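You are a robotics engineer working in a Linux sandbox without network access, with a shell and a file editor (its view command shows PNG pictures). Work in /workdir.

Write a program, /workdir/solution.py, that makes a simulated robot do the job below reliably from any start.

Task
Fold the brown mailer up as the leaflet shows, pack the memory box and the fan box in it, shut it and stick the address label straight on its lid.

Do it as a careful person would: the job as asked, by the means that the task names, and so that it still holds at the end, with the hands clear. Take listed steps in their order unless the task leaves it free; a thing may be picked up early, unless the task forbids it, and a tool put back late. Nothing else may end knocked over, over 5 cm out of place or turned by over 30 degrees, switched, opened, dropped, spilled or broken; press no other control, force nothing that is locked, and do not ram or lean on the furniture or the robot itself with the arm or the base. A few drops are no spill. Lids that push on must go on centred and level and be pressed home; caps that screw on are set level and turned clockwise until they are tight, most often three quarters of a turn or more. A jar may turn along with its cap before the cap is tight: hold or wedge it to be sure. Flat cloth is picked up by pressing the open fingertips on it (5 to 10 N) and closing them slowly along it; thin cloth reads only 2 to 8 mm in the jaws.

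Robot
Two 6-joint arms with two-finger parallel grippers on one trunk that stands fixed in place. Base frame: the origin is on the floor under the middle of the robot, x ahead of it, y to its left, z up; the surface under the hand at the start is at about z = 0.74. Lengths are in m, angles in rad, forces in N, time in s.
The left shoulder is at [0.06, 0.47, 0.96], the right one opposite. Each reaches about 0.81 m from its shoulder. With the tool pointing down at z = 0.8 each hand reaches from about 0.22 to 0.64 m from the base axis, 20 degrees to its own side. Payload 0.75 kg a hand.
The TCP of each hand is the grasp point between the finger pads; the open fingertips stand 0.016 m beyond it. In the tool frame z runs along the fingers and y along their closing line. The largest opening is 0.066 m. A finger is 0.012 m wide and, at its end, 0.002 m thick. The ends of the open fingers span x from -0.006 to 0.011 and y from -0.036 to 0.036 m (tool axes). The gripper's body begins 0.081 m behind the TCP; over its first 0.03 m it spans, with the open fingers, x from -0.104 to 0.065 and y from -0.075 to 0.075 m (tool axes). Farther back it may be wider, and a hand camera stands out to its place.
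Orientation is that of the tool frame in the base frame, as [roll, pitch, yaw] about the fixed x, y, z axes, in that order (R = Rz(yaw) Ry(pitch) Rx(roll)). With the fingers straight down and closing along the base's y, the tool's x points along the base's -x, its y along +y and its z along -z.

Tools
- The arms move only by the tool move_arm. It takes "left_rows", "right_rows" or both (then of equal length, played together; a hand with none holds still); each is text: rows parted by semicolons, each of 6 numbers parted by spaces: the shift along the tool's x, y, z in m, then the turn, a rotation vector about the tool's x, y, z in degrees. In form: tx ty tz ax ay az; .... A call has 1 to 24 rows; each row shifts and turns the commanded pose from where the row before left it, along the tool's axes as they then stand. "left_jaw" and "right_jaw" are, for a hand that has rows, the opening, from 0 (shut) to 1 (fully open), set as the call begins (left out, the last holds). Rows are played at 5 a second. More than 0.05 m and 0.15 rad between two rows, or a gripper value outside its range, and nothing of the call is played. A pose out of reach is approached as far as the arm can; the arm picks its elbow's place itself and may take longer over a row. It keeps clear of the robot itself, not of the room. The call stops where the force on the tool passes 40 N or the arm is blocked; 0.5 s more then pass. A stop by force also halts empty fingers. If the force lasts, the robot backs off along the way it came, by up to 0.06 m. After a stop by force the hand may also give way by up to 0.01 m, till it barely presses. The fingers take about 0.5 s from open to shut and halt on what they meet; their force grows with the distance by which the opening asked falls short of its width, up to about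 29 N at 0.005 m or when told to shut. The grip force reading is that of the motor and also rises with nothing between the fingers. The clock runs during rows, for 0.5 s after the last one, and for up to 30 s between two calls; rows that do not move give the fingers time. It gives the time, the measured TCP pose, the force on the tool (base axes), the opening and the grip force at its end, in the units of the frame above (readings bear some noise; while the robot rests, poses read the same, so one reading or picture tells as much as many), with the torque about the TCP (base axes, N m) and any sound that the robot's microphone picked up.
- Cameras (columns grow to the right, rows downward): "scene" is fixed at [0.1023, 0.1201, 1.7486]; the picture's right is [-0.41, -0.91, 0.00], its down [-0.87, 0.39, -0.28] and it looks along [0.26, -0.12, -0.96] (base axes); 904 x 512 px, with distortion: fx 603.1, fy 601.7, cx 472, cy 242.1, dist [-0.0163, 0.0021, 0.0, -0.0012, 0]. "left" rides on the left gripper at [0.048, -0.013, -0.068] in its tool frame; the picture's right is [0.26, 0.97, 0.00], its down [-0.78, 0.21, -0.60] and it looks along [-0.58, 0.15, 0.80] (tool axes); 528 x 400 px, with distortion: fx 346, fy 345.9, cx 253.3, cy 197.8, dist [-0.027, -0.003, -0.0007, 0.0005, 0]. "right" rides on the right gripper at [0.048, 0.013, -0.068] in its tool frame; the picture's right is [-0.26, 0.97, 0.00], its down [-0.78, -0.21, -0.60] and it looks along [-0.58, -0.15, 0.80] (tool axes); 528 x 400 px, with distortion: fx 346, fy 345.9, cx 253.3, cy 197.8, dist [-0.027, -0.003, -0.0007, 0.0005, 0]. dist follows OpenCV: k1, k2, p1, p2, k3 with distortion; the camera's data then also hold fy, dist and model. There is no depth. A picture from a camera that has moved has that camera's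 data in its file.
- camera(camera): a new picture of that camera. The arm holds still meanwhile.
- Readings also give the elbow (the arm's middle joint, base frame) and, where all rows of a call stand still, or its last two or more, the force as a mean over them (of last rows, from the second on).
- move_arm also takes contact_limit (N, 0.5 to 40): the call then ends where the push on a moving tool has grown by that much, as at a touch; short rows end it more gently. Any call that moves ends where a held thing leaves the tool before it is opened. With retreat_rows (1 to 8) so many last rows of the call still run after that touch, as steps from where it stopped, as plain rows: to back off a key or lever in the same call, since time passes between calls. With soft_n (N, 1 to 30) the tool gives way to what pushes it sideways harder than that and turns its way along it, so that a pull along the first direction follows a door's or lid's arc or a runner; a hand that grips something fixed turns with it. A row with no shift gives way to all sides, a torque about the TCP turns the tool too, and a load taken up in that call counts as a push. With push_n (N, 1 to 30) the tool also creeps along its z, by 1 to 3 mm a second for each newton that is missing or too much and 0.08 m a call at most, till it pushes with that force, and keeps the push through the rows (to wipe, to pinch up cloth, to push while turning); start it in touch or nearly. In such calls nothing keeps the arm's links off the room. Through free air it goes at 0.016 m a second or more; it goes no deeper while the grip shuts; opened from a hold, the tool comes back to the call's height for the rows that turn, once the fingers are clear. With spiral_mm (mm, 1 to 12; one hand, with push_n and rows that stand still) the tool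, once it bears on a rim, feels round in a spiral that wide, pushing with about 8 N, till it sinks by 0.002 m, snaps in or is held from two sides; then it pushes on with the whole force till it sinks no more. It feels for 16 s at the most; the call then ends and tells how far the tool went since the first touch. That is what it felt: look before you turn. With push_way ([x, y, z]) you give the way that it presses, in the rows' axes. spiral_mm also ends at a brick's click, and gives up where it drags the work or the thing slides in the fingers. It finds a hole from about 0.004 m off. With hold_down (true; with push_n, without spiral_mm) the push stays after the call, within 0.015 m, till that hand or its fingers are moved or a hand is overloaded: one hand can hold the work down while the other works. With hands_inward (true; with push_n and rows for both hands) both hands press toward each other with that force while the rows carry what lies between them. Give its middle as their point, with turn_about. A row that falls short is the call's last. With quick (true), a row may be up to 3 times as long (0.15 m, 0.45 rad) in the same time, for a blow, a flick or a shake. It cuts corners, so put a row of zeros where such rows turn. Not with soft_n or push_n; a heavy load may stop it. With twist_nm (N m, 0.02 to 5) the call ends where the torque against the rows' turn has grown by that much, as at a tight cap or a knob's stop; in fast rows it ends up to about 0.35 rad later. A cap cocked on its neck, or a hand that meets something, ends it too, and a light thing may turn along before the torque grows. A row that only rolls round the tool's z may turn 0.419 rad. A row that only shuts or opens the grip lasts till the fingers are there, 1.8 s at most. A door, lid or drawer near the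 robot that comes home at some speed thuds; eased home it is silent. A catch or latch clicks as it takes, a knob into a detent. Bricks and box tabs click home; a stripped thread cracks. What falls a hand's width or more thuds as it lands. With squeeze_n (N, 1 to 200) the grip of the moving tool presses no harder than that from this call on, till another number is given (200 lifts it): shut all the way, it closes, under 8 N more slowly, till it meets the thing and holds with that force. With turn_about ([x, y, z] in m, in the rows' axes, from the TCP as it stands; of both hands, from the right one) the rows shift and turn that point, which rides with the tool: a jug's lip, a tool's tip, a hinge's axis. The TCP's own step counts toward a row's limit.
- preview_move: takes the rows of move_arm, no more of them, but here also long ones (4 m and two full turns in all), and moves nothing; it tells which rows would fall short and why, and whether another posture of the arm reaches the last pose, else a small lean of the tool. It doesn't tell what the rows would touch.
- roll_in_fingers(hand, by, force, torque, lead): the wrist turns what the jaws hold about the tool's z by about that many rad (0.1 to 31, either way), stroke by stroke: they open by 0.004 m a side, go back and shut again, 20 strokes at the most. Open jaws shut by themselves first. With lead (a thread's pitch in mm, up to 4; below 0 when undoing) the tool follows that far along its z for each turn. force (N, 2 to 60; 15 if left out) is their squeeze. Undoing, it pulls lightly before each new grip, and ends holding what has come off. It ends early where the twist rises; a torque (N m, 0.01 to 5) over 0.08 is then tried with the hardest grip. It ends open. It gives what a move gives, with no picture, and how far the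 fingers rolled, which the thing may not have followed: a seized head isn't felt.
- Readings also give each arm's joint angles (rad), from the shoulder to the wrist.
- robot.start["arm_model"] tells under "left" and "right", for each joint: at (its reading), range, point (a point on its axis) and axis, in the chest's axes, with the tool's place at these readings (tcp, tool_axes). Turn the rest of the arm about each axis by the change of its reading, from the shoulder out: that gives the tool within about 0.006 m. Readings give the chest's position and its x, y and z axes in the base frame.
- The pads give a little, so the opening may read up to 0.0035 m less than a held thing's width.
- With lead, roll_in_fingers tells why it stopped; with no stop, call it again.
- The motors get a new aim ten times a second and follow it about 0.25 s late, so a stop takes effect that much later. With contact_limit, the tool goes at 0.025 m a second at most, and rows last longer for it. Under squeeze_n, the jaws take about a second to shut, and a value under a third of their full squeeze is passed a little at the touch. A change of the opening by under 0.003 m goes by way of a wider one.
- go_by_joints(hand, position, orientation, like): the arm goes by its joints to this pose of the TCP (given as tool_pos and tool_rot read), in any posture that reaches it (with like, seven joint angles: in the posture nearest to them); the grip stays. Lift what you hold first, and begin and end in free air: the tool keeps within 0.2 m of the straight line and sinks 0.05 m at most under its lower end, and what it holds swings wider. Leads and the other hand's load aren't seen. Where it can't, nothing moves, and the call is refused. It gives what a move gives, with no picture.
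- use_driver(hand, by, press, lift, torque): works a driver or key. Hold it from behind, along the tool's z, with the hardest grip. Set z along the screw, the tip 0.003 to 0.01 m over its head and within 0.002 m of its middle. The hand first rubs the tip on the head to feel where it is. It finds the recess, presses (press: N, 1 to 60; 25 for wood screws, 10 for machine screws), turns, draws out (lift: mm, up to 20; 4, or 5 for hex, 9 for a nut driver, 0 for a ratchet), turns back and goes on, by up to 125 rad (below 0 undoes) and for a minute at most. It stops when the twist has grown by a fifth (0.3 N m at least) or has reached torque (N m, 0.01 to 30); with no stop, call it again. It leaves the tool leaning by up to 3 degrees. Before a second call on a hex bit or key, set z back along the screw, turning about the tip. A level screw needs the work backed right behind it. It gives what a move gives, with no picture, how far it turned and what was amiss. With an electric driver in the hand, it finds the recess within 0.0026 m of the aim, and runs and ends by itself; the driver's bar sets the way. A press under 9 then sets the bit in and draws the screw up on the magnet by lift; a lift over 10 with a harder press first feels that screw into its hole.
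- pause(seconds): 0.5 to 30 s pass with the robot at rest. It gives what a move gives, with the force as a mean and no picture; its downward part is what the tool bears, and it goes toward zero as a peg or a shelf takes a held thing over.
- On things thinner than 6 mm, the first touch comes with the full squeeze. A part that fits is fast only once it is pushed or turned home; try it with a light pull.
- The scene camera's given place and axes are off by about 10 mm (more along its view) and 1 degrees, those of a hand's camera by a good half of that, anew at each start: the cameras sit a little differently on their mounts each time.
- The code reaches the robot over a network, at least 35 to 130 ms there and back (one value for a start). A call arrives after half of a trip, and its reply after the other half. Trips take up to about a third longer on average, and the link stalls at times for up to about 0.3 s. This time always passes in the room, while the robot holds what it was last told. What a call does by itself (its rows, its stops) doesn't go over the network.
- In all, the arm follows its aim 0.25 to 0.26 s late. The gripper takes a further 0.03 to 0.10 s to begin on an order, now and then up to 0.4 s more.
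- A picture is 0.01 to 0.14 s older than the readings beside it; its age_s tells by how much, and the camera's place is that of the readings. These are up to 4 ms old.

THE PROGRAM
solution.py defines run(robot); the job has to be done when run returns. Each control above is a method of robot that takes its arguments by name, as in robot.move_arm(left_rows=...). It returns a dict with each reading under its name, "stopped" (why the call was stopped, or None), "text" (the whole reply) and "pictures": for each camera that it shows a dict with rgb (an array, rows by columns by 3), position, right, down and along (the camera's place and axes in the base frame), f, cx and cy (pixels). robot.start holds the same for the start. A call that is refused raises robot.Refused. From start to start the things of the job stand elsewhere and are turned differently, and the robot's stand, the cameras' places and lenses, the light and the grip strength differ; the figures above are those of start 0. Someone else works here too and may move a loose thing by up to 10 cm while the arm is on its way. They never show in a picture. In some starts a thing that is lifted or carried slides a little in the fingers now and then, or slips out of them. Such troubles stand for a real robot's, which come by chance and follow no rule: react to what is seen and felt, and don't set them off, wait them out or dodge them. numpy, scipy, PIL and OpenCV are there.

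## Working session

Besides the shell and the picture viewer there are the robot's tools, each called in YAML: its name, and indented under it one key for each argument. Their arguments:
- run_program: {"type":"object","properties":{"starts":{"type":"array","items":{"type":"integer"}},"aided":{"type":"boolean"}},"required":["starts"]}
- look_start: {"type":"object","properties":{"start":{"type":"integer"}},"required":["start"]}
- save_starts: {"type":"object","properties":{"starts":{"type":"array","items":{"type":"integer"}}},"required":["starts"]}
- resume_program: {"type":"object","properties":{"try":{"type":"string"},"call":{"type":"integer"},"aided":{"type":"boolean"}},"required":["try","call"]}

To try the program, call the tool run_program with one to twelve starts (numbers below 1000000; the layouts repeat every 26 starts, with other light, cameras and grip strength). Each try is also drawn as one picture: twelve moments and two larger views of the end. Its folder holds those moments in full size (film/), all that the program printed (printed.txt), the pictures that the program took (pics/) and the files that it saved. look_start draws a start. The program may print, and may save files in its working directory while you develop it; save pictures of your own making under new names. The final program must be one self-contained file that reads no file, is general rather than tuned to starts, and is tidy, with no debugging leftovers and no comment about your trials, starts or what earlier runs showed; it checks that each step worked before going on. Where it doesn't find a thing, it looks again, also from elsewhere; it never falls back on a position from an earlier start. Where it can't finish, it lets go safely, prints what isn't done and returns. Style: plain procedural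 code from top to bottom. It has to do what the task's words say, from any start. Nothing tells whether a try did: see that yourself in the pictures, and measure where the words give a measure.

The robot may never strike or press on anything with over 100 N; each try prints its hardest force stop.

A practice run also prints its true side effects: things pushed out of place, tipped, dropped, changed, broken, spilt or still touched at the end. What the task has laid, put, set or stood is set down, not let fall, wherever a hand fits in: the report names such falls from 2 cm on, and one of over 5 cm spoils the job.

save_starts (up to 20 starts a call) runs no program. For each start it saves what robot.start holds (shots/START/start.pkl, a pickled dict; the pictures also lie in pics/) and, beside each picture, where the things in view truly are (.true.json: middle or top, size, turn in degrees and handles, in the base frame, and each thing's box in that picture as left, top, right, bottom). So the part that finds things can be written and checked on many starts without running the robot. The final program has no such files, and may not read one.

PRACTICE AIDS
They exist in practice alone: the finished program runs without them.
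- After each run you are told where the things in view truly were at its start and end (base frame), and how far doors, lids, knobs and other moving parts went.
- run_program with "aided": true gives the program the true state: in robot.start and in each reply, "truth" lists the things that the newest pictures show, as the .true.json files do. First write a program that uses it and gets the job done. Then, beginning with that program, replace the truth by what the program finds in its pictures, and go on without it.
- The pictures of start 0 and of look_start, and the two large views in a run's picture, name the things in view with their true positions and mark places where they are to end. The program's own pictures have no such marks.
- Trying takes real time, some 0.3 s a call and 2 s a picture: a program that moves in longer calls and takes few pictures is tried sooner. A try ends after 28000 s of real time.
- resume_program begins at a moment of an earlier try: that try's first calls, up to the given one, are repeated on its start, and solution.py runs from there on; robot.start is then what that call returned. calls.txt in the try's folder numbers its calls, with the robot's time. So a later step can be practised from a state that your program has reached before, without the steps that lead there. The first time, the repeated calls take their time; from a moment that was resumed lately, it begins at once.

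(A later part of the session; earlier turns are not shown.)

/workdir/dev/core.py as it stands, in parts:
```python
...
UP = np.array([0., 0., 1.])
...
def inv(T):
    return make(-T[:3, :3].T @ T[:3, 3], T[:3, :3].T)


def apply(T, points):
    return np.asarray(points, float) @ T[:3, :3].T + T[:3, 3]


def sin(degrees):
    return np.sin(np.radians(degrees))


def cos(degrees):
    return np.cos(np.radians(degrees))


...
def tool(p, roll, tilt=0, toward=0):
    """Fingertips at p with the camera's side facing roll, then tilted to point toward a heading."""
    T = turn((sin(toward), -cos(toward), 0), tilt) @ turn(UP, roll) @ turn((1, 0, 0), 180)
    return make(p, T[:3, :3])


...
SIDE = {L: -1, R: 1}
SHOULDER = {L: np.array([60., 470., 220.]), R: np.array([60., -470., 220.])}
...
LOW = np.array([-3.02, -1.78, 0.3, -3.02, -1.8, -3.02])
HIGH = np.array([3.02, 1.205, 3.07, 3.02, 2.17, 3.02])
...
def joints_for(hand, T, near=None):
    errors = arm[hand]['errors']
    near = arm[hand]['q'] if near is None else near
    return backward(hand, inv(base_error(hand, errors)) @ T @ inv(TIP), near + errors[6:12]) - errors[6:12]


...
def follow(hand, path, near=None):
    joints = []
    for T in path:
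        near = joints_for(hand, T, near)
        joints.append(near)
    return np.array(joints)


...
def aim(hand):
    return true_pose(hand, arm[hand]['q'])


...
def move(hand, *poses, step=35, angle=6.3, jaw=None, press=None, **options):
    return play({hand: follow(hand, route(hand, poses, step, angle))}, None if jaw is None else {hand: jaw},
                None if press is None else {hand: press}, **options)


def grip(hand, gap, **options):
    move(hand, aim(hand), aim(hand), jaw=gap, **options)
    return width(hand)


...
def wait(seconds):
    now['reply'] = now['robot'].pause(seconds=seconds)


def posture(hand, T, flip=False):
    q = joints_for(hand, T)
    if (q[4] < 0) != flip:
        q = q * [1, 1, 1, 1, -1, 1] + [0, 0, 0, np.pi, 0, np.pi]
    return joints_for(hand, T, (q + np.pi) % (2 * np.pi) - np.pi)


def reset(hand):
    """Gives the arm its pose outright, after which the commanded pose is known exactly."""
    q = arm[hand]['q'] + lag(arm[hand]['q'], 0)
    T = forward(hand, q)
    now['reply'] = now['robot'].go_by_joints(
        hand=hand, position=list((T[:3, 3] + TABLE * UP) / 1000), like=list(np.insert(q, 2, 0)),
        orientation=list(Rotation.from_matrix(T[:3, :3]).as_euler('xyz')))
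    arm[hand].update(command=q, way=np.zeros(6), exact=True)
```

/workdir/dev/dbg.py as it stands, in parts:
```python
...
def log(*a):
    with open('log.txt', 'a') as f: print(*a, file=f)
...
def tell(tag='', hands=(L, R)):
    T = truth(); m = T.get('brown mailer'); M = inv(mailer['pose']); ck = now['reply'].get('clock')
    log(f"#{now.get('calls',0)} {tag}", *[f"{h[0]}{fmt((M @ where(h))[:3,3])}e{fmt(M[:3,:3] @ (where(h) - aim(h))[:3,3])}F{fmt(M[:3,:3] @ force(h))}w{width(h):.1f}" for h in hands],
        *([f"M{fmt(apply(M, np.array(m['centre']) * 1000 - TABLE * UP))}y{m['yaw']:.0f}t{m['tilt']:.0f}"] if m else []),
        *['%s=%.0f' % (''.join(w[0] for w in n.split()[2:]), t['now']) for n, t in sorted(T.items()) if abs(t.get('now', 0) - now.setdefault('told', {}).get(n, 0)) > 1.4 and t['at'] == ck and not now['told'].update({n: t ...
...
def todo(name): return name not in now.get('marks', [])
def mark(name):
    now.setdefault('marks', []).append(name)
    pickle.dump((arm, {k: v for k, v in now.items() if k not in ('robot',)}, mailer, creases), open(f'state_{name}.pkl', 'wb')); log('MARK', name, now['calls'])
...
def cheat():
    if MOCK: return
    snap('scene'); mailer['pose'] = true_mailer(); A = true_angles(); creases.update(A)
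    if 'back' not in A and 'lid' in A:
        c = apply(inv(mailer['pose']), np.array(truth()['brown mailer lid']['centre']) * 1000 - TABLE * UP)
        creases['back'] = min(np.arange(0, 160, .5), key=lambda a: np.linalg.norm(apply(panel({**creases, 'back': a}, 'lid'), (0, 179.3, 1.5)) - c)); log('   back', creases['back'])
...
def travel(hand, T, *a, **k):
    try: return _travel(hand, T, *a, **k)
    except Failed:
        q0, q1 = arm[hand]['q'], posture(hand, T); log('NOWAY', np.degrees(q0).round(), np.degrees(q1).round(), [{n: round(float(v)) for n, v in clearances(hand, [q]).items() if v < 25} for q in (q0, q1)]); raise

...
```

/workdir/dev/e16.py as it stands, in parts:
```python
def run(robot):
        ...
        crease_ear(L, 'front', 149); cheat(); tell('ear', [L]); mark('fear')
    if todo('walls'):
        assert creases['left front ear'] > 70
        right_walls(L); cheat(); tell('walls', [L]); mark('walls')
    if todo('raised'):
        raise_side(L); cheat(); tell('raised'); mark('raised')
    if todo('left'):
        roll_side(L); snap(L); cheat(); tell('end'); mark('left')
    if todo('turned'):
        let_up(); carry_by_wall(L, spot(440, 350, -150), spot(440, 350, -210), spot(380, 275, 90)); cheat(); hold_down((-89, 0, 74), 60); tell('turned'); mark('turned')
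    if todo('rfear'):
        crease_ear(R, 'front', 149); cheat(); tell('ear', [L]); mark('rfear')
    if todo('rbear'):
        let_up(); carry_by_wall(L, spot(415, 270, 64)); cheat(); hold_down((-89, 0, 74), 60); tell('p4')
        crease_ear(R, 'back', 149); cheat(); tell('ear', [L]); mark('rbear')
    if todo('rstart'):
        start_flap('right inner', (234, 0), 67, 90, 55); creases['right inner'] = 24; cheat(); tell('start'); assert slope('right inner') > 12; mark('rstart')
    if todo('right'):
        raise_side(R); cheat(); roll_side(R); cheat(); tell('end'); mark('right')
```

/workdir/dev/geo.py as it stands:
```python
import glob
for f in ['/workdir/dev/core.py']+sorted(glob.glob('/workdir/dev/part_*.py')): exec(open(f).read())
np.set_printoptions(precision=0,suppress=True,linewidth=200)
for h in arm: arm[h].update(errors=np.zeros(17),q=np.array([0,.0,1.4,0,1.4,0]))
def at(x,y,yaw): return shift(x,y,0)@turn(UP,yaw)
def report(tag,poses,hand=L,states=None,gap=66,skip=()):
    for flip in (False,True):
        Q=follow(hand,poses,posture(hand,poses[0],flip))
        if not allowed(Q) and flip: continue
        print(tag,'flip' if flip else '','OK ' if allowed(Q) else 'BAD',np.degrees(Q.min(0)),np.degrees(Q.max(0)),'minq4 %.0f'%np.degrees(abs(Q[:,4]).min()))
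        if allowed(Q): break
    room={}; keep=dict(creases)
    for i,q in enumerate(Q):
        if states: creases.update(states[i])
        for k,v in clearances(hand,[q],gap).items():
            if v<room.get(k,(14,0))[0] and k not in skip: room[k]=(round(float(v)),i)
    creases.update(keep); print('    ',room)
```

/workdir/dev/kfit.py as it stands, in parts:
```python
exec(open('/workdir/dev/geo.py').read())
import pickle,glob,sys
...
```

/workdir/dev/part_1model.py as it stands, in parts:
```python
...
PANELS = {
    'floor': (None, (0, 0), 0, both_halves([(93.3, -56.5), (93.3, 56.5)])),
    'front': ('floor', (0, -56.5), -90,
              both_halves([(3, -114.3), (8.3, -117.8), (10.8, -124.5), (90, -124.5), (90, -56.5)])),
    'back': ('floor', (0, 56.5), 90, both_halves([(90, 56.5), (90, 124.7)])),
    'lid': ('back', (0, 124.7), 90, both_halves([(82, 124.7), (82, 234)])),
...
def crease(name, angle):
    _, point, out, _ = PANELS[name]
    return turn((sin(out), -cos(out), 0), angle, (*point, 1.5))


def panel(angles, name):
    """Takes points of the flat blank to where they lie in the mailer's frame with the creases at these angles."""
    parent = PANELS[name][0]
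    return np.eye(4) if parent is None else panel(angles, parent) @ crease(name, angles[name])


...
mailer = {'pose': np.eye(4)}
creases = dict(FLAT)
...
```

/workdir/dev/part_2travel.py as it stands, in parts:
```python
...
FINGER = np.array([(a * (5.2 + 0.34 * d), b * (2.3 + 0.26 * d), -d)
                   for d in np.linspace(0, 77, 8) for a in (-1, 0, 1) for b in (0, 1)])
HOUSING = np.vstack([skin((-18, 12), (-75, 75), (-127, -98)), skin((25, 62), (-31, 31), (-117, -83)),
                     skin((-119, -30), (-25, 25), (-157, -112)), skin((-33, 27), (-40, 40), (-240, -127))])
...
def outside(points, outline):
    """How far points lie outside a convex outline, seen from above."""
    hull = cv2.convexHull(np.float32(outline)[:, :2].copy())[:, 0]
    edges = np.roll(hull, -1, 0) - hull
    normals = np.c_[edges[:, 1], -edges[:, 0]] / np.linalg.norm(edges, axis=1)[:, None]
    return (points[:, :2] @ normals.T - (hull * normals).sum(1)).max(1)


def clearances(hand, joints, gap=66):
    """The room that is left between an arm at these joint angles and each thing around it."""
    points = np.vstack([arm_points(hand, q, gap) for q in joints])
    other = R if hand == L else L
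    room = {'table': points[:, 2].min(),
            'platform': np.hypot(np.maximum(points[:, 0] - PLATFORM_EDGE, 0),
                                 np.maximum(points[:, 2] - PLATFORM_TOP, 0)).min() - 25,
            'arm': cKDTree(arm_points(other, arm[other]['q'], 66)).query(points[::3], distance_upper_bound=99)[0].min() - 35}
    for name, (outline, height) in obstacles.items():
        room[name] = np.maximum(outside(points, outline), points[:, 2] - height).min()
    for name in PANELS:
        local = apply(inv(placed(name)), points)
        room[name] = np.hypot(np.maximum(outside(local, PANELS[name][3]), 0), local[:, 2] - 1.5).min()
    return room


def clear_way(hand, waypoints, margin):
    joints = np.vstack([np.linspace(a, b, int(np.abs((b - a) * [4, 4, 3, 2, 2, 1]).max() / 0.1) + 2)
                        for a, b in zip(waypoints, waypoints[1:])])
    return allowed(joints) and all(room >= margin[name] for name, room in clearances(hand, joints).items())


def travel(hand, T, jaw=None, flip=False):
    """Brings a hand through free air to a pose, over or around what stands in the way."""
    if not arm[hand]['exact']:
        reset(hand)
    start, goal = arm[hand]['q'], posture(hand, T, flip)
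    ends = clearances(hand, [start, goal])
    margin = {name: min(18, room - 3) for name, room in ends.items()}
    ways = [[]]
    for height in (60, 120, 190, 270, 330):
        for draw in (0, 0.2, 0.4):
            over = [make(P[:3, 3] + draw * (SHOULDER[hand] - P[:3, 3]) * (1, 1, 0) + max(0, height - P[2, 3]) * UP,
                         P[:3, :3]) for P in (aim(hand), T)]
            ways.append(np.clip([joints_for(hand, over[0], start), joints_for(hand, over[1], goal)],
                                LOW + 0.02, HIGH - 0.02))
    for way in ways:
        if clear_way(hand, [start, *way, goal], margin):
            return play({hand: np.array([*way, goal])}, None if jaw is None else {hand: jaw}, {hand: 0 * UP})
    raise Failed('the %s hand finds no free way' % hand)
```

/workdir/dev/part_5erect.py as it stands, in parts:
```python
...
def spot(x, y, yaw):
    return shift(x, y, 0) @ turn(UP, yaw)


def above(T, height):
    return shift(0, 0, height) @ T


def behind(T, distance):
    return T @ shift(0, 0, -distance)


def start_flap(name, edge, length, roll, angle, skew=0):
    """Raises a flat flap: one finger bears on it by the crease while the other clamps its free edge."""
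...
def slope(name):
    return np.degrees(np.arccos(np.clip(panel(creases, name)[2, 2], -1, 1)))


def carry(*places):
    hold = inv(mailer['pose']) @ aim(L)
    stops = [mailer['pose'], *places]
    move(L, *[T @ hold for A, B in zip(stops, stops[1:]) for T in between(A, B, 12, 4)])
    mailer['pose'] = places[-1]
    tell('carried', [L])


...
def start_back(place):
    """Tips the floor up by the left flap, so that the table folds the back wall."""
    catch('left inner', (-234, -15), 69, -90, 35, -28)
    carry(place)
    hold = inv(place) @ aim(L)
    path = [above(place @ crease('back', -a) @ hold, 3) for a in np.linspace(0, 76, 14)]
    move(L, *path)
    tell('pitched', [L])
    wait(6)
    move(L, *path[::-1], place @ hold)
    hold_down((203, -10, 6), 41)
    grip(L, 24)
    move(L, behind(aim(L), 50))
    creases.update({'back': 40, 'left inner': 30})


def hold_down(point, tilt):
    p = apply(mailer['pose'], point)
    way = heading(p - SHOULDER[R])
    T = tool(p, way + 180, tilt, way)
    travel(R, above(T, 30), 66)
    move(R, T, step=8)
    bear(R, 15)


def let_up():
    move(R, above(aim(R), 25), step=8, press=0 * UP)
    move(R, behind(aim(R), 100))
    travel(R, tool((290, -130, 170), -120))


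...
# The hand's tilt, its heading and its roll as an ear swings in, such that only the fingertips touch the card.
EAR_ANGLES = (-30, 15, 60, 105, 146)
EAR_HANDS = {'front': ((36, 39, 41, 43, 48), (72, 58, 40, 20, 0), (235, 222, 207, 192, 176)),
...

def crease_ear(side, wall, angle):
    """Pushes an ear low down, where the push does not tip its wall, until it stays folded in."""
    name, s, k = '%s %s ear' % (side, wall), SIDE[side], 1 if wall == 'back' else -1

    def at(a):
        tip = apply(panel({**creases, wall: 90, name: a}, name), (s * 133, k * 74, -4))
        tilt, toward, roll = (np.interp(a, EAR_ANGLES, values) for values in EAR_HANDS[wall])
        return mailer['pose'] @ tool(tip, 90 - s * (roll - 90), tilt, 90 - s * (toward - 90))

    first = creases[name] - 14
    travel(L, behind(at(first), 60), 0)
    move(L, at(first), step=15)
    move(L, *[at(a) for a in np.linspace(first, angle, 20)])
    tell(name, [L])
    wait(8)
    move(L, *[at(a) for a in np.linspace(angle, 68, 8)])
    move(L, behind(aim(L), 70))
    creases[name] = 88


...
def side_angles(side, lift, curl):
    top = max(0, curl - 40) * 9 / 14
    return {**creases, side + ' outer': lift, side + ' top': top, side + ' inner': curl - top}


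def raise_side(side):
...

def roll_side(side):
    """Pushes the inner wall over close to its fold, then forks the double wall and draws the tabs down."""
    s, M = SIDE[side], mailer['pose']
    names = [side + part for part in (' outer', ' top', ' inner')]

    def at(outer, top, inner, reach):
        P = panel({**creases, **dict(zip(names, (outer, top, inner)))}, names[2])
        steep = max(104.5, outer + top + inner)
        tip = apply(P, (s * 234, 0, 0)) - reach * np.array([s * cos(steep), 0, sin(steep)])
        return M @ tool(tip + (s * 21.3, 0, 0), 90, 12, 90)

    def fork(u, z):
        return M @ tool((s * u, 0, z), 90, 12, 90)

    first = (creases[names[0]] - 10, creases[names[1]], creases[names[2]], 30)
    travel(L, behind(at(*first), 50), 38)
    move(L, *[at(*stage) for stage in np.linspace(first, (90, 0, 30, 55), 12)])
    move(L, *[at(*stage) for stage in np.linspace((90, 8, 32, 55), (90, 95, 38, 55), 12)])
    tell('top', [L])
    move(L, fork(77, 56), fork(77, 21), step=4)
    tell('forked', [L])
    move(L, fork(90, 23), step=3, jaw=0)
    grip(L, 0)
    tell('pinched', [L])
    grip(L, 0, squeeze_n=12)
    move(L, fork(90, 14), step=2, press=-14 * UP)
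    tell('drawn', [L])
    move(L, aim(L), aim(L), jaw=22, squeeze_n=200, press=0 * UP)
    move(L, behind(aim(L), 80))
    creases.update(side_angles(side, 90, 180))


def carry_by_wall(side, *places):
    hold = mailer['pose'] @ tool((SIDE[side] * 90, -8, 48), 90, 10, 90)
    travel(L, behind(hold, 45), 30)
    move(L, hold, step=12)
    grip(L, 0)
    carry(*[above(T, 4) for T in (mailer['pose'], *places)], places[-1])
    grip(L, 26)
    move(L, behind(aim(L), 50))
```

```bash
cd /workdir && cat > dev/opt.py <<'E'
exec(open('/workdir/dev/geo.py').read())
import sys
KEEP={'speaker':(np.array([(400,630),(620,630),(620,850),(400,850)]),120),'leaflet':(np.array([(470,190),(700,190),(700,-300),(470,-300)]),265),'wall':(np.array([(720,900),(900,900),(900,-500),(720,-500)]),900),'base':(np.array([(0,390),(140,390),(140,550),(0,550)]),260)}
PTS=np.vstack([FINGER,FINGER*(1,-1,1),HOUSING]); D=-PTS[:,2]
def room(T,state,touched):
    pts=apply(T,PTS); out={}; k=D>10
    for n,Pi in state.items():
        loc=apply(Pi,pts); c=np.hypot(np.maximum(outside(loc,PANELS[n][3]),0),loc[:,2]-1.5)-1.5
        out[n]=(c[k]/np.minimum(D[k],100)*100).min() if n!=touched else ((c[k]-c[~k].min())/np.minimum(D[k],100)*150).min()
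    out['table']=(pts[k,2]/np.minimum(D[k],100)*100).min()
    return out
def world(hand,T):
    pts=apply(T,PTS[::3]); r={n:np.maximum(outside(pts,o),pts[:,2]-h).min()+8 for n,(o,h) in KEEP.items()}
    r['platform']=np.hypot(np.maximum(pts[:,0]-175,0),np.maximum(pts[:,2]-93,0)).min()-10
    d=np.linalg.norm(apply(T,(0,0,-217))-SHOULDER[hand]); r['far']=(555-d)/2; r['near']=(d-170)/2
    return r
def search(hand,keys,places,tilts=range(10,61,10),jump=55):
    """keys: (tip, angles, touched panel, outward normal of the touched face)"""
    C=[]
    for tip,ang,touched,normal in keys:
        state={n:inv(panel(ang,n)) for n in PANELS}; c=[]
        for t in tilts:
            for h in range(0,360,15):
                if tool(tip,0,t,h)[:3,2]@normal>-.15: continue
                for r in range(0,360,20):
                    T=tool(tip,r,t,h); m=room(T,state,touched); n=min(m,key=m.get)
                    if m[n]>3: c.append((m[n],n,(t,h,r),T))
        C.append(c)
    for place in places:
        M=at(*place); layers=[]
        for c in C:
            lay=[]
            for m,n,o,T in c:
                w=world(hand,M@T); w[n]=m
                if min(w.values())<2: continue
                for flip in (0,1):
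                    q=posture(hand,M@T,flip); w['joint']=min(np.degrees(np.minimum(q-LOW,HIGH-q)).min(),abs(np.degrees(q[4]))-5); k=min(w,key=w.get)
                    if w[k]>2: lay.append((np.exp(-w[k]/3),q,(o,k[-9:],round(w[k]),flip)))
            layers.append(lay)
        if not all(layers): print(place,'none',[len(l) for l in layers]); continue
        cost=np.array([l[0] for l in layers[0]]); back=[]
        for A,B in zip(layers,layers[1:]):
            dq=np.degrees(np.abs(np.array([a[1] for a in A])[:,None]-np.array([b[1] for b in B])[None]))
            tot=cost[:,None]+2e-6*(dq**2).sum(2)+9*(dq.max(2)>jump); back.append(tot.argmin(0)); cost=tot.min(0)+[b[0] for b in B]
        i=cost.argmin(); best=cost[i]; path=[layers[-1][i][2]]
        for lay,b in zip(layers[-2::-1],back[::-1]): i=b[i]; path.insert(0,lay[i][2])
        print(place,'%.1f'%(-3*np.log(best)),*['%s%s%d%s'%(str(o).replace(' ',''),k,v,'F'*f) for o,k,v,f in path])
def keys_for(name,point,angles):
    out=[]
    for a in angles:
        A={**creases,name:a}; P=panel(A,name); out.append((apply(P,(*point,-4)),A,name,-P[:3,2]))
    return out
E
cat > /tmp/o1.py <<'E'
exec(open('/workdir/dev/opt.py').read())
creases.update({'front':88,'back':90,'left outer':90,'left top':90,'left inner':90,'right back ear':-25,'right front ear':-6})
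w=sys.argv[1]
search(L,keys_for('right %s ear'%w,(133,74 if w=='back' else -74),(-22 if w=='back' else -8,25,65,105,146)),[(x,275,y) for y in (30,50,70,90,110) for x in (380,420,460)])
E
(python3 /tmp/o1.py back > /tmp/ob.txt &  python3 /tmp/o1.py front > /tmp/of.txt; wait); cat /tmp/ob.txt; echo; cat /tmp/of.txt
```

```text
(380, 275, 30) 7.5 (50,240,300)table26 (50,225,280)joint22 (40,180,200)far11 (40,165,160)ight wing10 (30,105,140)front14
(420, 275, 30) 4.2 (50,240,300)joint24 (50,240,300)joint23 (50,210,260)ight wing7 (20,105,220)ight wing8 (30,105,180)ight wing8
(460, 275, 30) -6.7 (50,255,120)joint25 (50,255,120)joint23 (50,225,80)far9 (60,225,100)back6 (30,90,140)far5
(380, 275, 50) 10.6 (50,240,300)table26 (50,225,280)table23 (40,180,200)ight wing17 (40,150,160)ight wing18 (30,105,140)front14
(420, 275, 50) 8.7 (50,240,100) back ear22 (50,225,80)table24 (50,195,40)joint18 (40,165,60)ight wing12 (30,105,80)lid12
(460, 275, 50) 4.4 (50,240,100) back ear22 (50,225,80)joint24 (50,210,60)ight wing14 (20,105,40) back ear9 (30,90,0) back ear6
(380, 275, 70) 10.6 (50,225,160) back ear23 (50,210,140)ight wing23 (50,180,100)ght inner21 (50,150,80)ight wing19 (40,120,80)front ear12
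(420, 275, 70) 10.5 (50,240,300)platform25 (50,225,280)table23 (40,180,200)ight wing17 (40,150,160)ight wing18 (30,105,140)front14
(460, 275, 70) 10.1 (50,240,300)table26 (50,225,280)table23 (40,180,200)ight wing17 (40,150,160)far15 (30,105,140)front14
(380, 275, 90) -6.7 (40,300,140)platform3F (50,195,140)table23 (50,180,100)ght inner21 (50,150,80)ight wing19 (40,120,80)front ear12
(420, 275, 90) 7.9 (40,225,160)near10 (50,210,140)ight wing23 (50,180,100)ght inner21 (50,150,80)ight wing19 (40,120,80)front ear12
(460, 275, 90) 10.2 (50,225,160) back ear23 (50,210,140)ight wing23 (50,180,100)ght inner21 (50,150,80)ight wing19 (40,120,80)front ear12
(380, 275, 110) none [0, 45, 241, 201, 116]
(420, 275, 110) 1.9 (30,255,100)near3F (30,180,100)ight wing7 (50,150,80)ght inner21 (50,150,80)ight wing19 (40,120,80)front ear12
(460, 275, 110) 7.3 (30,225,300)near12F (50,210,320)near14F (50,180,280)ght inner21F (40,135,180)front ear11F (30,105,140)front14F

(380, 275, 30) 0.9 (20,30,240)leaflet2 (20,90,260)far5 (30,180,240)far11 (30,165,180)ight wing8 (40,180,160)ight wing15
(420, 275, 30) none [2, 0, 38, 47, 36]
(460, 275, 30) none [0, 0, 0, 5, 12]
(380, 275, 50) 7.4 (20,60,220)front ear9 (40,180,220)far13 (40,180,180)joint20 (40,165,160)joint19 (40,180,160)ight wing15
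(420, 275, 50) 3.9 (20,30,260)joint10 (20,165,240)far5 (30,180,240)far18 (40,180,240)ight wing16 (50,180,240)front10
(460, 275, 50) none [0, 0, 69, 53, 42]
(380, 275, 70) 12.6 (20,120,40)front ear18 (30,135,40)front ear19 (40,165,60)joint26 (40,165,60)ight wing25 (50,180,80)front14
(420, 275, 70) 8.7 (20,30,80)front ear11 (30,180,100)front ear14 (40,180,120)joint24 (40,165,140)joint22 (40,180,160)ight wing15
(460, 275, 70) 3.5 (30,15,80)front4 (20,165,100)front ear11 (40,180,140)joint18 (40,180,160)ight wing19 (40,180,160)ight wing15
(380, 275, 90) 14.6 (50,150,0)joint19F (50,165,0)table25F (50,165,0)ght inner25F (50,165,340)ght inner26F (50,180,340)lid19F
(420, 275, 90) 14.2 (40,150,20)front ear19F (40,150,0)joint24F (40,150,340)joint27F (50,165,340)ght inner26F (50,180,340)lid19F
(460, 275, 90) 12.6 (30,150,40)far16F (40,165,20)joint22F (40,165,0)joint26F (40,165,340)ight wing24F (50,180,340)lid19F
(380, 275, 110) 14.5 (50,135,340)table23F (50,150,340)table26F (50,150,340)table27F (50,165,340)ght inner26F (50,180,340)lid19F
(420, 275, 110) 14.6 (50,135,340)joint22F (50,150,340)table26F (50,150,340)table27F (50,165,340)ght inner26F (50,180,340)lid19F
(460, 275, 110) 14.6 (50,150,0)front ear20F (50,150,340)joint25F (50,150,340)table27F (50,165,340)ght inner26F (50,180,340)lid19F
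```

```bash
cd /workdir && cat > /tmp/o1.py <<'E'
exec(open('/workdir/dev/opt.py').read())
w=sys.argv[1]; A=(-25,20,65,105,146)
creases.update({'front':88,'back':90,'left inner':27,'left back ear':-25 if w=='back' else 87,'left front ear':-6})
search(L,keys_for('left %s ear'%w,(-133,74 if w=='back' else -74),A),[(400,280,-116),(400,280,-105),(420,280,-105)],jump=45)
creases.update({'left outer':90,'left top':90,'left inner':90,'right back ear':-25 if w=='back' else 87,'right front ear':-6})
search(L,keys_for('right %s ear'%w,(133,74 if w=='back' else -74),A),[(395,275,66),(380,270,66)],jump=45)
E
(python3 /tmp/o1.py back > /tmp/ob.txt &  python3 /tmp/o1.py front > /tmp/of.txt; wait); cat /tmp/ob.txt; echo; cat /tmp/of.txt
```

```text
(400, 280, -116) none [0, 55, 186, 169, 93]
(400, 280, -105) 4.3 (30,315,60)far5 (50,0,80)eft inner18 (40,45,120)eft inner19 (40,45,100)front ear13 (40,60,100)front ear12
(420, 280, -105) none [0, 106, 187, 169, 85]
(395, 275, 66) 10.5 (50,225,160)table25 (50,210,140)ight wing22 (50,180,100)ght inner21 (50,150,80)joint17 (40,120,80)front ear12
(380, 270, 66) 10.6 (50,225,160)table25 (50,210,140)ight wing22 (50,180,100)ght inner21 (50,150,80)ight wing19 (40,120,80)front ear12

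(400, 280, -116) 14.6 (40,75,300)front ear26 (40,60,260)joint32 (40,45,240)left wing37 (40,15,200)left wing24 (50,0,200)lid19
(400, 280, -105) 14.2 (50,45,320)front ear23F (40,45,280)front ear32F (40,45,260)eft inner29F (40,15,200)left wing24F (50,0,200)lid19F
(420, 280, -105) 14.2 (50,45,320)front ear23F (40,45,280)front ear32F (40,45,260)eft inner29F (40,15,200)left wing24F (50,0,200)lid19F
(395, 275, 66) 9.4 (20,30,200)front ear11 (30,150,200)far17 (40,165,180)joint22 (40,165,160)joint24 (40,180,160)ight wing15
(380, 270, 66) 10.3 (20,120,60)front ear12 (40,180,60)joint24 (40,165,60)joint24 (40,165,60)ight wing25 (50,180,80)front14
```

```bash
cd /workdir && python3 - <<'E'
p='dev/part_5erect.py'; s=open(p).read()
a=s.index("EAR_ANGLES ="); b=s.index("def crease_ear")
s=s[:a]+'''EAR_ANGLES = (-28, 18, 62, 105, 146)
EAR_HANDS = {'left front ear': ((36, 39, 41, 43, 48), (72, 58, 40, 20, 0), (235, 222, 207, 192, 176)),
             'left back ear': ((43, 45, 43, 42, 41), (-56, -35, -10, 8, 24), (150, 160, 172, 187, 200)),
             'right front ear': ((22, 36, 40, 40, 48), (125, 162, 165, 165, 178), (60, 60, 60, 60, 70)),
             'right back ear': ((50, 50, 50, 48, 41), (225, 210, 180, 150, 123), (160, 138, 102, 82, 80))}


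'''+s[b:]
s=s.replace("""        tilt, toward, roll = (np.interp(a, EAR_ANGLES, values) for values in EAR_HANDS[wall])
        return mailer['pose'] @ tool(tip, 90 - s * (roll - 90), tilt, 90 - s * (toward - 90))""","""        tilt, toward, roll = (np.interp(a, EAR_ANGLES, values) for values in EAR_HANDS[name])
        return mailer['pose'] @ tool(tip, roll, tilt, toward)""")
s=s.replace("""    travel(R, above(T, 30), 66)
    move(R, T, step=8)""","""    if clearances(R, [posture(R, T)])['arm'] < 20:
        travel(L, tool((330, 480, 190), 180))
    travel(R, above(T, 30), 66)
    move(R, T, step=8)""")
open(p,'w').write(s)
p='dev/e16.py'; s=open(p).read()
s=s[:s.index("    if todo('turned'):")]+"""    if todo('turned'):
        let_up(); carry_by_wall(L, spot(440, 350, -150), spot(440, 350, -210), spot(385, 270, 68)); cheat(); hold_down((-89, -5, 74), 60); tell('turned'); mark('turned')
    if todo('rbear'):
        crease_ear(R, 'back', 149); cheat(); tell('ear', [L]); mark('rbear')
    if todo('rfear'):
        crease_ear(R, 'front', 149); cheat(); tell('ear', [L]); mark('rfear')
    if todo('rstart'):
        start_flap('right inner', (234, 0), 67, 90, 55); creases['right inner'] = 24; cheat(); tell('start'); assert slope('right inner') > 12; mark('rstart')
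    if todo('right'):
        raise_side(R); cheat(); roll_side(R); cheat(); tell('end'); mark('right')
"""
open(p,'w').write(s)
E
dev/b e16 && FROM=9 python3 dev/mock.py 0 && dev/b e16 037_start0 left
```

```text
18:43:01
['left'] l ['grip', 'carry_by_wall'] {'left front ear': 1, 'left outer': 1, 'left top': 0}
['left'] l ['carry', 'carry_by_wall'] {'back': 0, 'lid': 0, 'tuck': 0, 'left outer': 0, 'left wing': 0, 'right wing': 0}
['left'] r ['hold_down'] {'left outer': 0, 'left top': 0, 'limit': array([109.,  15.,  52.,   2., 104.,   4.])}
['left'] r ['bear', 'hold_down'] {'left outer': 0, 'left top': 0, 'limit': array([109.,  15.,  52.,   2., 106.,   4.])}
['turned'] l ['travel', 'crease_ear'] {'speaker': -3}
['turned'] l ['crease_ear'] {'speaker': -3}
['turned'] l ['crease_ear'] {'right back ear': 0}
['rbear'] l ['travel', 'crease_ear'] {'wrist': 557}
['rbear'] l ['crease_ear'] {'wrist': 552}
['rbear'] l ['crease_ear'] {'right front ear': 0}
['rfear'] l ['grip', 'start_flap'] {'right inner': 1}
['rfear'] l ['start_flap'] {'tuck': 1, 'right back ear': 0, 'right wing': 1}
['rfear'] l ['start_flap'] {'right front ear': 1, 'right back ear': 0, 'right top': 0}
['rfear'] l ['start_flap'] {'lid': 1, 'right wing': 0}
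['rstart'] l ['catch', 'raise_side'] {'speaker': -1, 'lid': 0, 'tuck': 1, 'right wing': 0}
['rstart'] l ['catch', 'raise_side'] {'speaker': 0}
['rstart'] l ['catch', 'raise_side'] {'right inner': 0}
['rstart'] l ['swing', 'raise_side'] {'right wing': 1}
['rstart'] l ['swing', 'raise_side'] {'lid': 0, 'tuck': 1, 'right wing': 0}
['rstart'] l ['swing', 'raise_side'] {'lid': 0, 'tuck': 1, 'right wing': 0}
['rstart'] l ['grip', 'raise_side'] {'right wing': 0}
['rstart'] l ['raise_side'] {'tuck': 1}
['rstart'] l ['roll_side'] {'right inner': 0}
['rstart'] l ['roll_side'] {'right front ear': 0, 'right back ear': 0, 'right inner': 1}
['rstart'] l ['grip', 'roll_side'] {'right front ear': 0, 'right back ear': 0}
['rstart'] l ['grip', 'roll_side'] {'right front ear': 0, 'right back ear': 0}
['rstart'] l ['roll_side'] {'right front ear': 0, 'right back ear': 0}
['rstart'] l ['roll_side'] {'right outer': 0}
mock ok 421 s 2 pictures
18:43:08runs/037_start0/state_left.pkl counter 158 clock 321.2 [['152', '321.2', 's', 'move_arm'], ['153', '321.3', 's', 'camera']]
```

```bash
cd /workdir && python3 - <<'E'
p='dev/core.py'; s=open(p).read()
a=s.index("def posture"); b=s.index("def reset")
s=s[:a]+'''def slack(joints):
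    """Degrees by which the joints stay off their stops, the wrist off straight and the elbow off stretched."""
    return np.degrees(min((joints - LOW).min(), (HIGH - joints).min(), np.abs(joints[:, 4]).min() + 0.02,
                          joints[:, 2].min() - 0.85))


def posture(hand, *poses):
    """The joints at the first pose with the wrist on the side that suits all the poses better."""
    q = joints_for(hand, poses[0])
    both = [joints_for(hand, poses[0], (near + np.pi) % (2 * np.pi) - np.pi)
            for near in (q, q * [1, 1, 1, 1, -1, 1] + [0, 0, 0, np.pi, 0, np.pi])]
    return max(both, key=lambda q: min((HIGH - np.abs(follow(hand, poses, q)))[:, 3:].min(), 0.3) - 0.05 * abs(q[3]))


'''+s[b:]
open(p,'w').write(s)
p='dev/part_2travel.py'; s=open(p).read()
s=s.replace("def travel(hand, T, jaw=None, flip=False):","def travel(hand, T, jaw=None, ahead=()):").replace("posture(hand, T, flip)","posture(hand, T, *ahead)")
s=s.replace("def clear_way",'''def ease(hand, poses, gap=66, touched=()):
    """The least of all margins, in degrees or mm, with which a hand goes through these poses."""
    joints = follow(hand, poses, posture(hand, *poses))
    if slack(joints) < 0:
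        return slack(joints) - 100
    rooms = clearances(hand, joints, gap)
    return min(slack(joints), 3 * rooms.pop('table') + 25, *(rooms[name] for name in rooms if name not in touched))


def clear_way''')
open(p,'w').write(s)
p='dev/part_5erect.py'; s=open(p).read()
s=s.replace('''def hold_down(point, tilt):''','''def hold_down(point):''').replace("""    T = tool(p, way + 180, tilt, way)
""","""    T = max((tool(p, way + 180, tilt, way) for tilt in ((25, 33, 42) if p[2] < 30 else (35, 45, 72, 78))),
            key=lambda T: slack(posture(R, T)[None]))
""").replace("hold_down((203, -10, 6), 41)","hold_down((203, -10, 6))")
a=s.index("def carry_by_wall")
s=s[:a]+'''def take_wall(side):
    hold = mailer['pose'] @ tool((SIDE[side] * 90, -8, 45), 90, 10, 90)
    travel(L, behind(hold, 45), 30)
    move(L, hold, step=12)
    grip(L, 0)


def leave_wall():
    grip(L, 26)
    move(L, behind(aim(L), 50))


def carry_by_wall(side, *places):
    take_wall(side)
    carry(*[above(T, 4) for T in (mailer['pose'], *places)], places[-1])
    leave_wall()


def tip_over():
    """Stands the tray on its open side, so that the table folds that side's outer wall."""
    take_wall(L)
    M = mailer['pose']
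    path = [above(M @ crease('right outer', -a) @ inv(M) @ aim(L), 2) for a in np.linspace(0, 91, 17)]
    move(L, *path)
    tell('tipped', [L])
    wait(7)
    move(L, *path[::-1], above(path[0], -2))
    leave_wall()
    creases['right outer'] = 48
'''
s=s.replace("""    move(L, *[at(*stage) for stage in np.linspace(first, (90, 0, 30, 55), 12)])
""","""    upright = (90, 0, max(first[2], 20), 30)
    move(L, *[at(*stage) for stage in np.linspace(first, upright, 10)], at(90, 0, 30, 55), step=9)
    tell('upright', [L])
""")
open(p,'w').write(s)
p='dev/e16.py'; s=open(p).read()
s=s.replace("6), 41)","6))").replace("74), 60)","74))")
s=s[:s.index("    if todo('rstart'):")]+"""    if todo('rstart'):
        let_up(); tip_over(); cheat(); hold_down((-89, -5, 74)); tell('start'); mark('rstart')
    if todo('right'):
        roll_side(R); cheat(); tell('end'); mark('right')
"""
open(p,'w').write(s)
E
dev/b e16 && FROM=9 python3 dev/mock.py 0 | grep -v "ear': [01]" && dev/b e16 037_start0 left
```

```text
18:50:46
['left'] l ['carry', 'carry_by_wall'] {'back': 0, 'lid': 0, 'tuck': 0, 'left outer': 0, 'left wing': 0, 'right wing': 0}
['left'] r ['hold_down'] {'left top': 0}
['left'] r ['bear', 'hold_down'] {'left top': 0}
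['turned'] l ['travel', 'crease_ear'] {'speaker': -3}
['turned'] l ['crease_ear'] {'speaker': -3}
['rbear'] l ['travel', 'crease_ear'] {'wrist': 557}
['rbear'] l ['crease_ear'] {'wrist': 552}
/solution.py", line 884, in play
    return _play2(joints, *a, **k)
  File "/workdir/solution.py", line 855, in play
    return _play(joints, *a, **k)
  File "/workdir/solution.py", line 255, in play
    raise Failed('the %s arm does not reach' % hand)
<run_path>.Failed: the left arm does not reach

0,0,0)w0.0 M(-29,2,1)y-90t0
#153 ear l(171,8,78)e(7,-7,14)F(-0,0,0)w0.0 M(-29,2,1)y-90t0
MARK rbear 153
#156 right front ear l(56,-33,22)e(0,-3,3)F(-0,0,0)w0.0 M(-29,2,1)y-90t0
#159 ear l(161,-38,90)e(6,-8,17)F(-0,0,0)w0.0 M(-29,2,1)y-90t0
MARK rfear 159
NOT ALLOWED left [444.9 396.8 186. ] [-11.8  52.7  72.6  61.1 127.2 -46.9]

18:50:54runs/037_start0/state_left.pkl counter 158 clock 321.2 [['152', '321.2', 's', 'move_arm'], ['153', '321.3', 's', 'camera']]
```

```bash
cd /workdir && python3 - <<'E'
p='dev/part_5erect.py'; s=open(p).read()
s=s.replace('def tip_over():','def tip_over(place):').replace("""    take_wall(L)
    M = mailer['pose']
""","""    home = mailer['pose']
    take_wall(L)
    carry(place)
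    M = place
""").replace("""above(path[0], -2))
""","""above(path[0], -2))
    carry(home)
""")
open(p,'w').write(s)
E
sed -i 's/tip_over()/tip_over(spot(400, 280, 105))/' dev/e16.py
dev/b e16 && FROM=12 python3 dev/mock.py 0 | grep -v "ear': [01]" && dev/b e16 037_start0 left
```

```text
18:55:17
['rfear'] r ['hold_down'] {'left top': 0}
['rfear'] r ['bear', 'hold_down'] {'left top': 0}
['rstart'] l ['roll_side'] {'right inner': 0}
['rstart'] l ['roll_side'] {'right outer': 0}
mock ok 418 s 2 pictures
18:55:24runs/037_start0/state_left.pkl counter 158 clock 321.2 [['152', '321.2', 's', 'move_arm'], ['153', '321.3', 's', 'camera']]
```

resume_program:
  try: "037_start0"
  call: 152
  aided: true

```text
start 0: the program ran to its end; ended at 461 s after 59 calls; force stops 2, the hardest at 42 N; side effects: mailer left side is still touched; mailer right inner is still touched; picture: runs/038_start0/film.png
truly, at the start (base frame, m): brown mailer middle [0.372, 0.244, 0.741], turned -90.0 degrees; memory box middle [0.349, -0.075, 0.748], turned 179.0 degrees; brown mailer inside top [0.376, 0.244, 0.743], turned -90.0 degrees; fan box middle [0.486, -0.017, 0.751], turned 91.0 degrees; address label middle [0.357, -0.228, 0.815], turned -115.0 degrees; brown mailer back wall middle [0.463, 0.244, 0.741], turned to -0.0 degrees (shut 90.0, open 0.0); brown mailer right back ear middle [0.462, 0.129, 0.741], turned to 0.0 degrees (shut 90.0, open 0.0); brown mailer lid middle [0.552, 0.244, 0.741], turned to -0.0 degrees (shut 90.0, open 0.0); brown mailer left back ear middle [0.461, 0.359, 0.741], turned to 0.0 degrees (shut 90.0, open 0.0); brown mailer right outer wall middle [0.373, 0.116, 0.741], turned to -0.0 degrees (shut 90.0, open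 0.0); brown mailer right inner wall middle [0.373, 0.042, 0.741], turned to 0.0 degrees (shut 90.0, open 0.0); brown mailer left outer wall middle [0.372, 0.371, 0.741], turned to -0.0 degrees (shut 90.0, open 0.0); brown mailer front wall middle [0.282, 0.243, 0.741], turned to 0.0 degrees (shut 90.0, open 0.0); label feeder middle [0.381, -0.24, 0.777], turned -115.0 degrees; brown mailer right lid wing middle [0.552, 0.137, 0.741], turned to 0.0 degrees (shut 90.0, open 0.0); brown mailer left lid wing middle [0.551, 0.351, 0.741], turned to 0.0 degrees (shut 90.0, open 0.0)
truly, at the end (base frame, m): brown mailer middle [0.387, 0.278, 0.742], turned 67.0 degrees; memory box middle [0.349, -0.075, 0.748], turned 179.0 degrees; brown mailer inside top [0.383, 0.28, 0.743], turned 67.0 degrees; fan box middle [0.486, -0.017, 0.751], turned 91.0 degrees; address label middle [0.357, -0.228, 0.815], turned -115.0 degrees; brown mailer left wall top middle [0.351, 0.195, 0.81], turned to 78.0 degrees (shut 90.0, open 0.0); brown mailer left outer wall middle [0.35, 0.192, 0.776], turned to 89.7 degrees (shut 90.0, open 0.0); brown mailer left inner wall middle [0.353, 0.199, 0.777], turned to 101.3 degrees (shut 90.0, open 0.0); brown mailer right inner wall middle [0.423, 0.364, 0.849], turned to 3.0 degrees (shut 90.0, open 0.0); brown mailer left front ear middle [0.383, 0.182, 0.776], turned to 89.5 degrees (shut 90.0, open 0.0); brown mailer left lid wing middle [0.292, 0.202, 0.864], turned to -0.4 degrees (shut 90.0, open 0.0); brown mailer right wall top middle [0.426, 0.37, 0.813], turned to 13.3 degrees (shut 90.0, open 0.0); brown mailer right lid wing middle [0.376, 0.399, 0.864], turned to -1.4 degrees (shut 90.0, open 0.0); brown mailer right front ear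 middle [0.454, 0.348, 0.777], turned to 88.5 degrees (shut 90.0, open 0.0); brown mailer right outer wall middle [0.425, 0.367, 0.776], turned to 84.2 degrees (shut 90.0, open 0.0); brown mailer lid middle [0.334, 0.3, 0.865], turned to -0.0 degrees (shut 90.0, open 0.0)
truly, parts that move: brown mailer back wall turns from 90 (shut) to 0 (open) degrees: -0 at the start, -0 to 90.3 on the way, 90.2 at the end; brown mailer right back ear turns from 90 (shut) to 0 (open) degrees: 0 at the start, -25.3 to 146.2 on the way, 92.9 at the end; brown mailer lid turns from 90 (shut) to 0 (open) degrees: -0 at the start, -0.1 to 1.2 on the way, -0 at the end; brown mailer left back ear turns from 90 (shut) to 0 (open) degrees: 0 at the start, 0 to 90.9 on the way, 89.5 at the end; brown mailer right outer wall turns from 90 (shut) to 0 (open) degrees: -0 at the start, -0.4 to 90.7 on the way, 84.2 at the end; brown mailer right inner wall turns from 90 (shut) to 0 (open) degrees: 0 at the start, 0 to 10.6 on the way, 3 at the end; brown mailer left outer wall turns from 90 (shut) to 0 (open) degrees: -0 at the start, -0 to 90.4 on the way, 89.7 at the end; brown mailer front wall turns from 90 (shut) to 0 (open) degrees: 0 at the start, 0 to 84.4 on the way, 84.3 at the end
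```

```bash
cd /workdir && dev/r 3 0.9
```

```text
runs/038_start0 18:59:08
#166 carried l(-89,-7,46)e(1,1,1)F(-2,-1,2)w8.6 M(-0,3,2)y68t0
#173 turned l(178,128,189)e(5,2,-1)F(-1,1,2)w26.4 r(-89,-6,74)e(-0,-1,0)F(-9,0,21)w66.1 M(0,0,1)y68t0
MARK turned 173
#176 right back ear l(58,26,20)e(2,-3,1)F(2,-8,-4)w0.2 M(1,0,1)y68t0 rbe=145
#180 ear l(164,17,63)e(3,3,-1)F(-1,0,-4)w0.2 M(0,0,1)y68t0 rbe=86
MARK rbear 180
#183 right front ear l(61,-29,18)e(5,1,-1)F(1,-0,3)w0.2 M(1,0,1)y68t0 rfe=145
#187 ear l(156,-29,71)e(3,2,-1)F(0,1,-3)w0.2 M(0,0,1)y68t0 rfe=86
MARK rfear 187
#194 carried l(-89,-9,45)e(1,-1,-0)F(6,6,2)w8.6 M(1,-0,2)y105t0 llw=-0
#195 tipped l(138,-11,196)e(-2,-3,10)F(-8,-1,21)w15.4 M(123,8,97)y124t74 l=0 rbe=88
#198 carried l(-87,-9,46)e(3,-1,1)F(-2,-9,-4)w8.6 M(2,1,4)y68t2 liw=103 lwt=78
#205 start l(173,125,189)e(5,0,-1)F(1,-0,2)w26.2 r(-90,-4,74)e(-1,1,0)F(2,0,17)w66.1 M(0,-0,1)y68t0
MARK rstart 205
#208 upright l(113,-1,89)e(3,-1,2)F(1,-2,4)w38.2 M(2,-1,1)y67t0 rfe=90 riw=11 row=90 rwt=12
#209 top l(117,-1,72)e(18,-1,9)F(7,-0,16)w37.2 M(2,-1,1)y67t0 rbe=99 rfe=94 riw=6 rwt=19
  !! 210 {'stopped': 'stopped in row 11 (left hand): the force on the tool passed its limit at 42 N (the readings are from after the'}
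#210 forked l(119,-2,67)e(0,0,0)F(1,0,-0)w39.1 M(2,-1,1)y67t0
#212 pinched l(105,-11,53)e(15,-11,30)F(6,14,35)w0.0 M(1,-2,2)y67t0 rbe=90 rfe=90 riw=1 rwt=24
  !! 214 {'stopped': 'stopped in row 3 (left hand): the force on the tool passed its limit at 40 N (the readings are from after the '}
#214 drawn l(108,-12,53)e(0,0,0)F(-1,3,1)w0.0 M(1,-2,1)y67t0 riw=6 rwt=19
#217 end l(104,-21,138)e(-2,-2,6)F(0,-1,-4)w22.0 r(-92,-2,73)e(-2,1,-1)F(-0,0,-0)w66.1 M(0,0,2)y67t0 liw=101 rfe=88 riw=3 row=84 rwt=13
MARK right 217
```

```bash
cd /workdir
python3 - <<'E'
p='dev/part_5erect.py'; s=open(p).read()
a=s.index("def roll_side"); b=s.index("def take_wall")
s=s[:a]+'''def roll_side(side):
    """Pushes the inner wall over, then down close to its fold; forks the double wall and draws the tabs down."""
    s, M = SIDE[side], mailer['pose']

    def fork(u, z):
        return M @ tool((s * u, 0, z), 90, 12, 90)

    def against(lift):
        steep = max(104.5, lift + curl)
        u, _, z = apply(panel({**creases, side + ' outer': lift}, side + ' inner'), (s * 234, 0, 0))
        return fork(s * u - 30 * cos(steep) + 21.3, z - 30 * sin(steep))

    first, curl = creases[side + ' outer'] - 9, creases[side + ' top'] + creases[side + ' inner']
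    travel(L, behind(against(first), 50), 38)
    move(L, *[against(lift) for lift in np.linspace(first, 90, 10)], step=12)
    tell('upright', [L])
    move(L, fork(86, 98), fork(93, 80), fork(96, 62), step=4)
    tell('top', [L])
    move(L, fork(77, 54), fork(77, 21), step=4)
    tell('forked', [L])
    move(L, fork(90, 23), step=3, jaw=0)
    grip(L, 0)
    tell('pinched', [L])
    grip(L, 0, squeeze_n=12)
    move(L, fork(90, 14), step=2, press=-14 * UP)
    tell('drawn', [L])
    move(L, aim(L), aim(L), jaw=22, squeeze_n=200, press=0 * UP)
    move(L, behind(aim(L), 80))
    creases.update(side_angles(side, 90, 180))


'''+s[b:]
s=s.replace("@ aim(L), 2) for a in np.linspace(0, 91, 17)]","@ aim(L), 2 + a / 8) for a in np.linspace(0, 93, 17)]")
open(p,'w').write(s)
E
dev/b e16 && python3 dev/mock.py 0 && dev/b e16 038_start0 rstart
```

```text
18:59:26
mock ok 418 s 2 pictures
18:59:32runs/038_start0/state_rstart.pkl counter 205 clock 437.5 [['199', '437.5', 's', 'move_arm'], ['198', '436.3', 's', 'move_arm']]
```

resume_program:
  try: "038_start0"
  call: 199
  aided: true

```text
start 0: the program ran to its end; ended at 460 s after 11 calls; force stops 0; side effects: mailer left side is still touched; picture: runs/039_start0/film.png
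truly, at the start (base frame, m): brown mailer middle [0.372, 0.244, 0.741], turned -90.0 degrees; memory box middle [0.349, -0.075, 0.748], turned 179.0 degrees; brown mailer inside top [0.376, 0.244, 0.743], turned -90.0 degrees; fan box middle [0.486, -0.017, 0.751], turned 91.0 degrees; address label middle [0.357, -0.228, 0.815], turned -115.0 degrees; brown mailer back wall middle [0.463, 0.244, 0.741], turned to -0.0 degrees (shut 90.0, open 0.0); brown mailer right back ear middle [0.462, 0.129, 0.741], turned to 0.0 degrees (shut 90.0, open 0.0); brown mailer lid middle [0.552, 0.244, 0.741], turned to -0.0 degrees (shut 90.0, open 0.0); brown mailer left back ear middle [0.461, 0.359, 0.741], turned to 0.0 degrees (shut 90.0, open 0.0); brown mailer right outer wall middle [0.373, 0.116, 0.741], turned to -0.0 degrees (shut 90.0, open 0.0); brown mailer right inner wall middle [0.373, 0.042, 0.741], turned to 0.0 degrees (shut 90.0, open 0.0); brown mailer left outer wall middle [0.372, 0.371, 0.741], turned to -0.0 degrees (shut 90.0, open 0.0); brown mailer front wall middle [0.282, 0.243, 0.741], turned to 0.0 degrees (shut 90.0, open 0.0); label feeder middle [0.381, -0.24, 0.777], turned -115.0 degrees; brown mailer right lid wing middle [0.552, 0.137, 0.741], turned to 0.0 degrees (shut 90.0, open 0.0); brown mailer left lid wing middle [0.551, 0.351, 0.741], turned to 0.0 degrees (shut 90.0, open 0.0)
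truly, at the end (base frame, m): brown mailer middle [0.384, 0.28, 0.741], turned 68.0 degrees; memory box middle [0.349, -0.075, 0.748], turned 179.0 degrees; brown mailer inside top [0.38, 0.281, 0.743], turned 68.0 degrees; fan box middle [0.486, -0.017, 0.751], turned 91.0 degrees; address label middle [0.357, -0.228, 0.815], turned -115.0 degrees; brown mailer left wall top middle [0.35, 0.197, 0.81], turned to 77.7 degrees (shut 90.0, open 0.0); brown mailer right wall top middle [0.417, 0.363, 0.81], turned to 82.7 degrees (shut 90.0, open 0.0); brown mailer left outer wall middle [0.349, 0.193, 0.776], turned to 90.3 degrees (shut 90.0, open 0.0); brown mailer left inner wall middle [0.351, 0.2, 0.777], turned to 101.5 degrees (shut 90.0, open 0.0); brown mailer left front ear middle [0.381, 0.184, 0.776], turned to 90.0 degrees (shut 90.0, open 0.0); brown mailer left lid wing middle [0.291, 0.201, 0.864], turned to -0.4 degrees (shut 90.0, open 0.0); brown mailer right inner wall middle [0.416, 0.36, 0.777], turned to 96.7 degrees (shut 90.0, open 0.0); brown mailer right outer wall middle [0.419, 0.366, 0.776], turned to 89.6 degrees (shut 90.0, open 0.0); brown mailer right lid wing middle [0.371, 0.4, 0.864], turned to -1.4 degrees (shut 90.0, open 0.0); brown mailer front wall middle [0.438, 0.257, 0.775], turned to 85.6 degrees (shut 90.0, open 0.0); brown mailer lid middle [0.331, 0.301, 0.864], turned to -0.1 degrees (shut 90.0, open 0.0)
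truly, parts that move: brown mailer back wall turns from 90 (shut) to 0 (open) degrees: -0 at the start, -0 to 90.3 on the way, 90.2 at the end; brown mailer right back ear turns from 90 (shut) to 0 (open) degrees: 0 at the start, -25.3 to 146.2 on the way, 89.5 at the end; brown mailer lid turns from 90 (shut) to 0 (open) degrees: -0 at the start, -0.1 to 1.2 on the way, -0.1 at the end; brown mailer left back ear turns from 90 (shut) to 0 (open) degrees: 0 at the start, 0 to 90 on the way, 90 at the end; brown mailer right outer wall turns from 90 (shut) to 0 (open) degrees: -0 at the start, -0.3 to 90 on the way, 89.6 at the end; brown mailer right inner wall turns from 90 (shut) to 0 (open) degrees: 0 at the start, 0 to 110.3 on the way, 96.7 at the end; brown mailer left outer wall turns from 90 (shut) to 0 (open) degrees: -0 at the start, -0 to 90.4 on the way, 90.3 at the end; brown mailer front wall turns from 90 (shut) to 0 (open) degrees: 0 at the start, 0 to 85.6 on the way, 85.6 at the end
```

```bash
cd /workdir && dev/r 3 0.9
```

```text
runs/039_start0 19:02:20
#207 upright l(127,-0,116)e(3,-0,3)F(2,-5,2)w38.5 M(2,1,1)y68t0 riw=14 row=70 rwt=26
#208 top l(97,-2,67)e(1,-2,5)F(-1,-1,11)w38.5 M(2,-0,1)y68t0 rfe=89 riw=23 row=85 rwt=87
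#209 forked l(79,-1,23)e(2,-1,2)F(2,-1,4)w38.1 M(2,-0,1)y68t0 riw=52 row=90 rwt=97
#211 pinched l(92,-0,23)e(2,-0,0)F(-1,2,-2)w8.4 M(2,1,2)y68t0 riw=110 rwt=70
  !! 213 {'heard': 'click, click'}
#213 drawn l(93,-1,11)e(3,-1,-3)F(-0,-3,14)w8.6 M(2,1,1)y68t0 riw=97 rwt=83
#216 end l(95,-17,93)e(7,-0,1)F(1,1,-4)w21.5 r(-93,-3,72)e(-2,1,-2)F(-3,-0,21)w66.1 M(0,0,1)y68t0
MARK right 216
```

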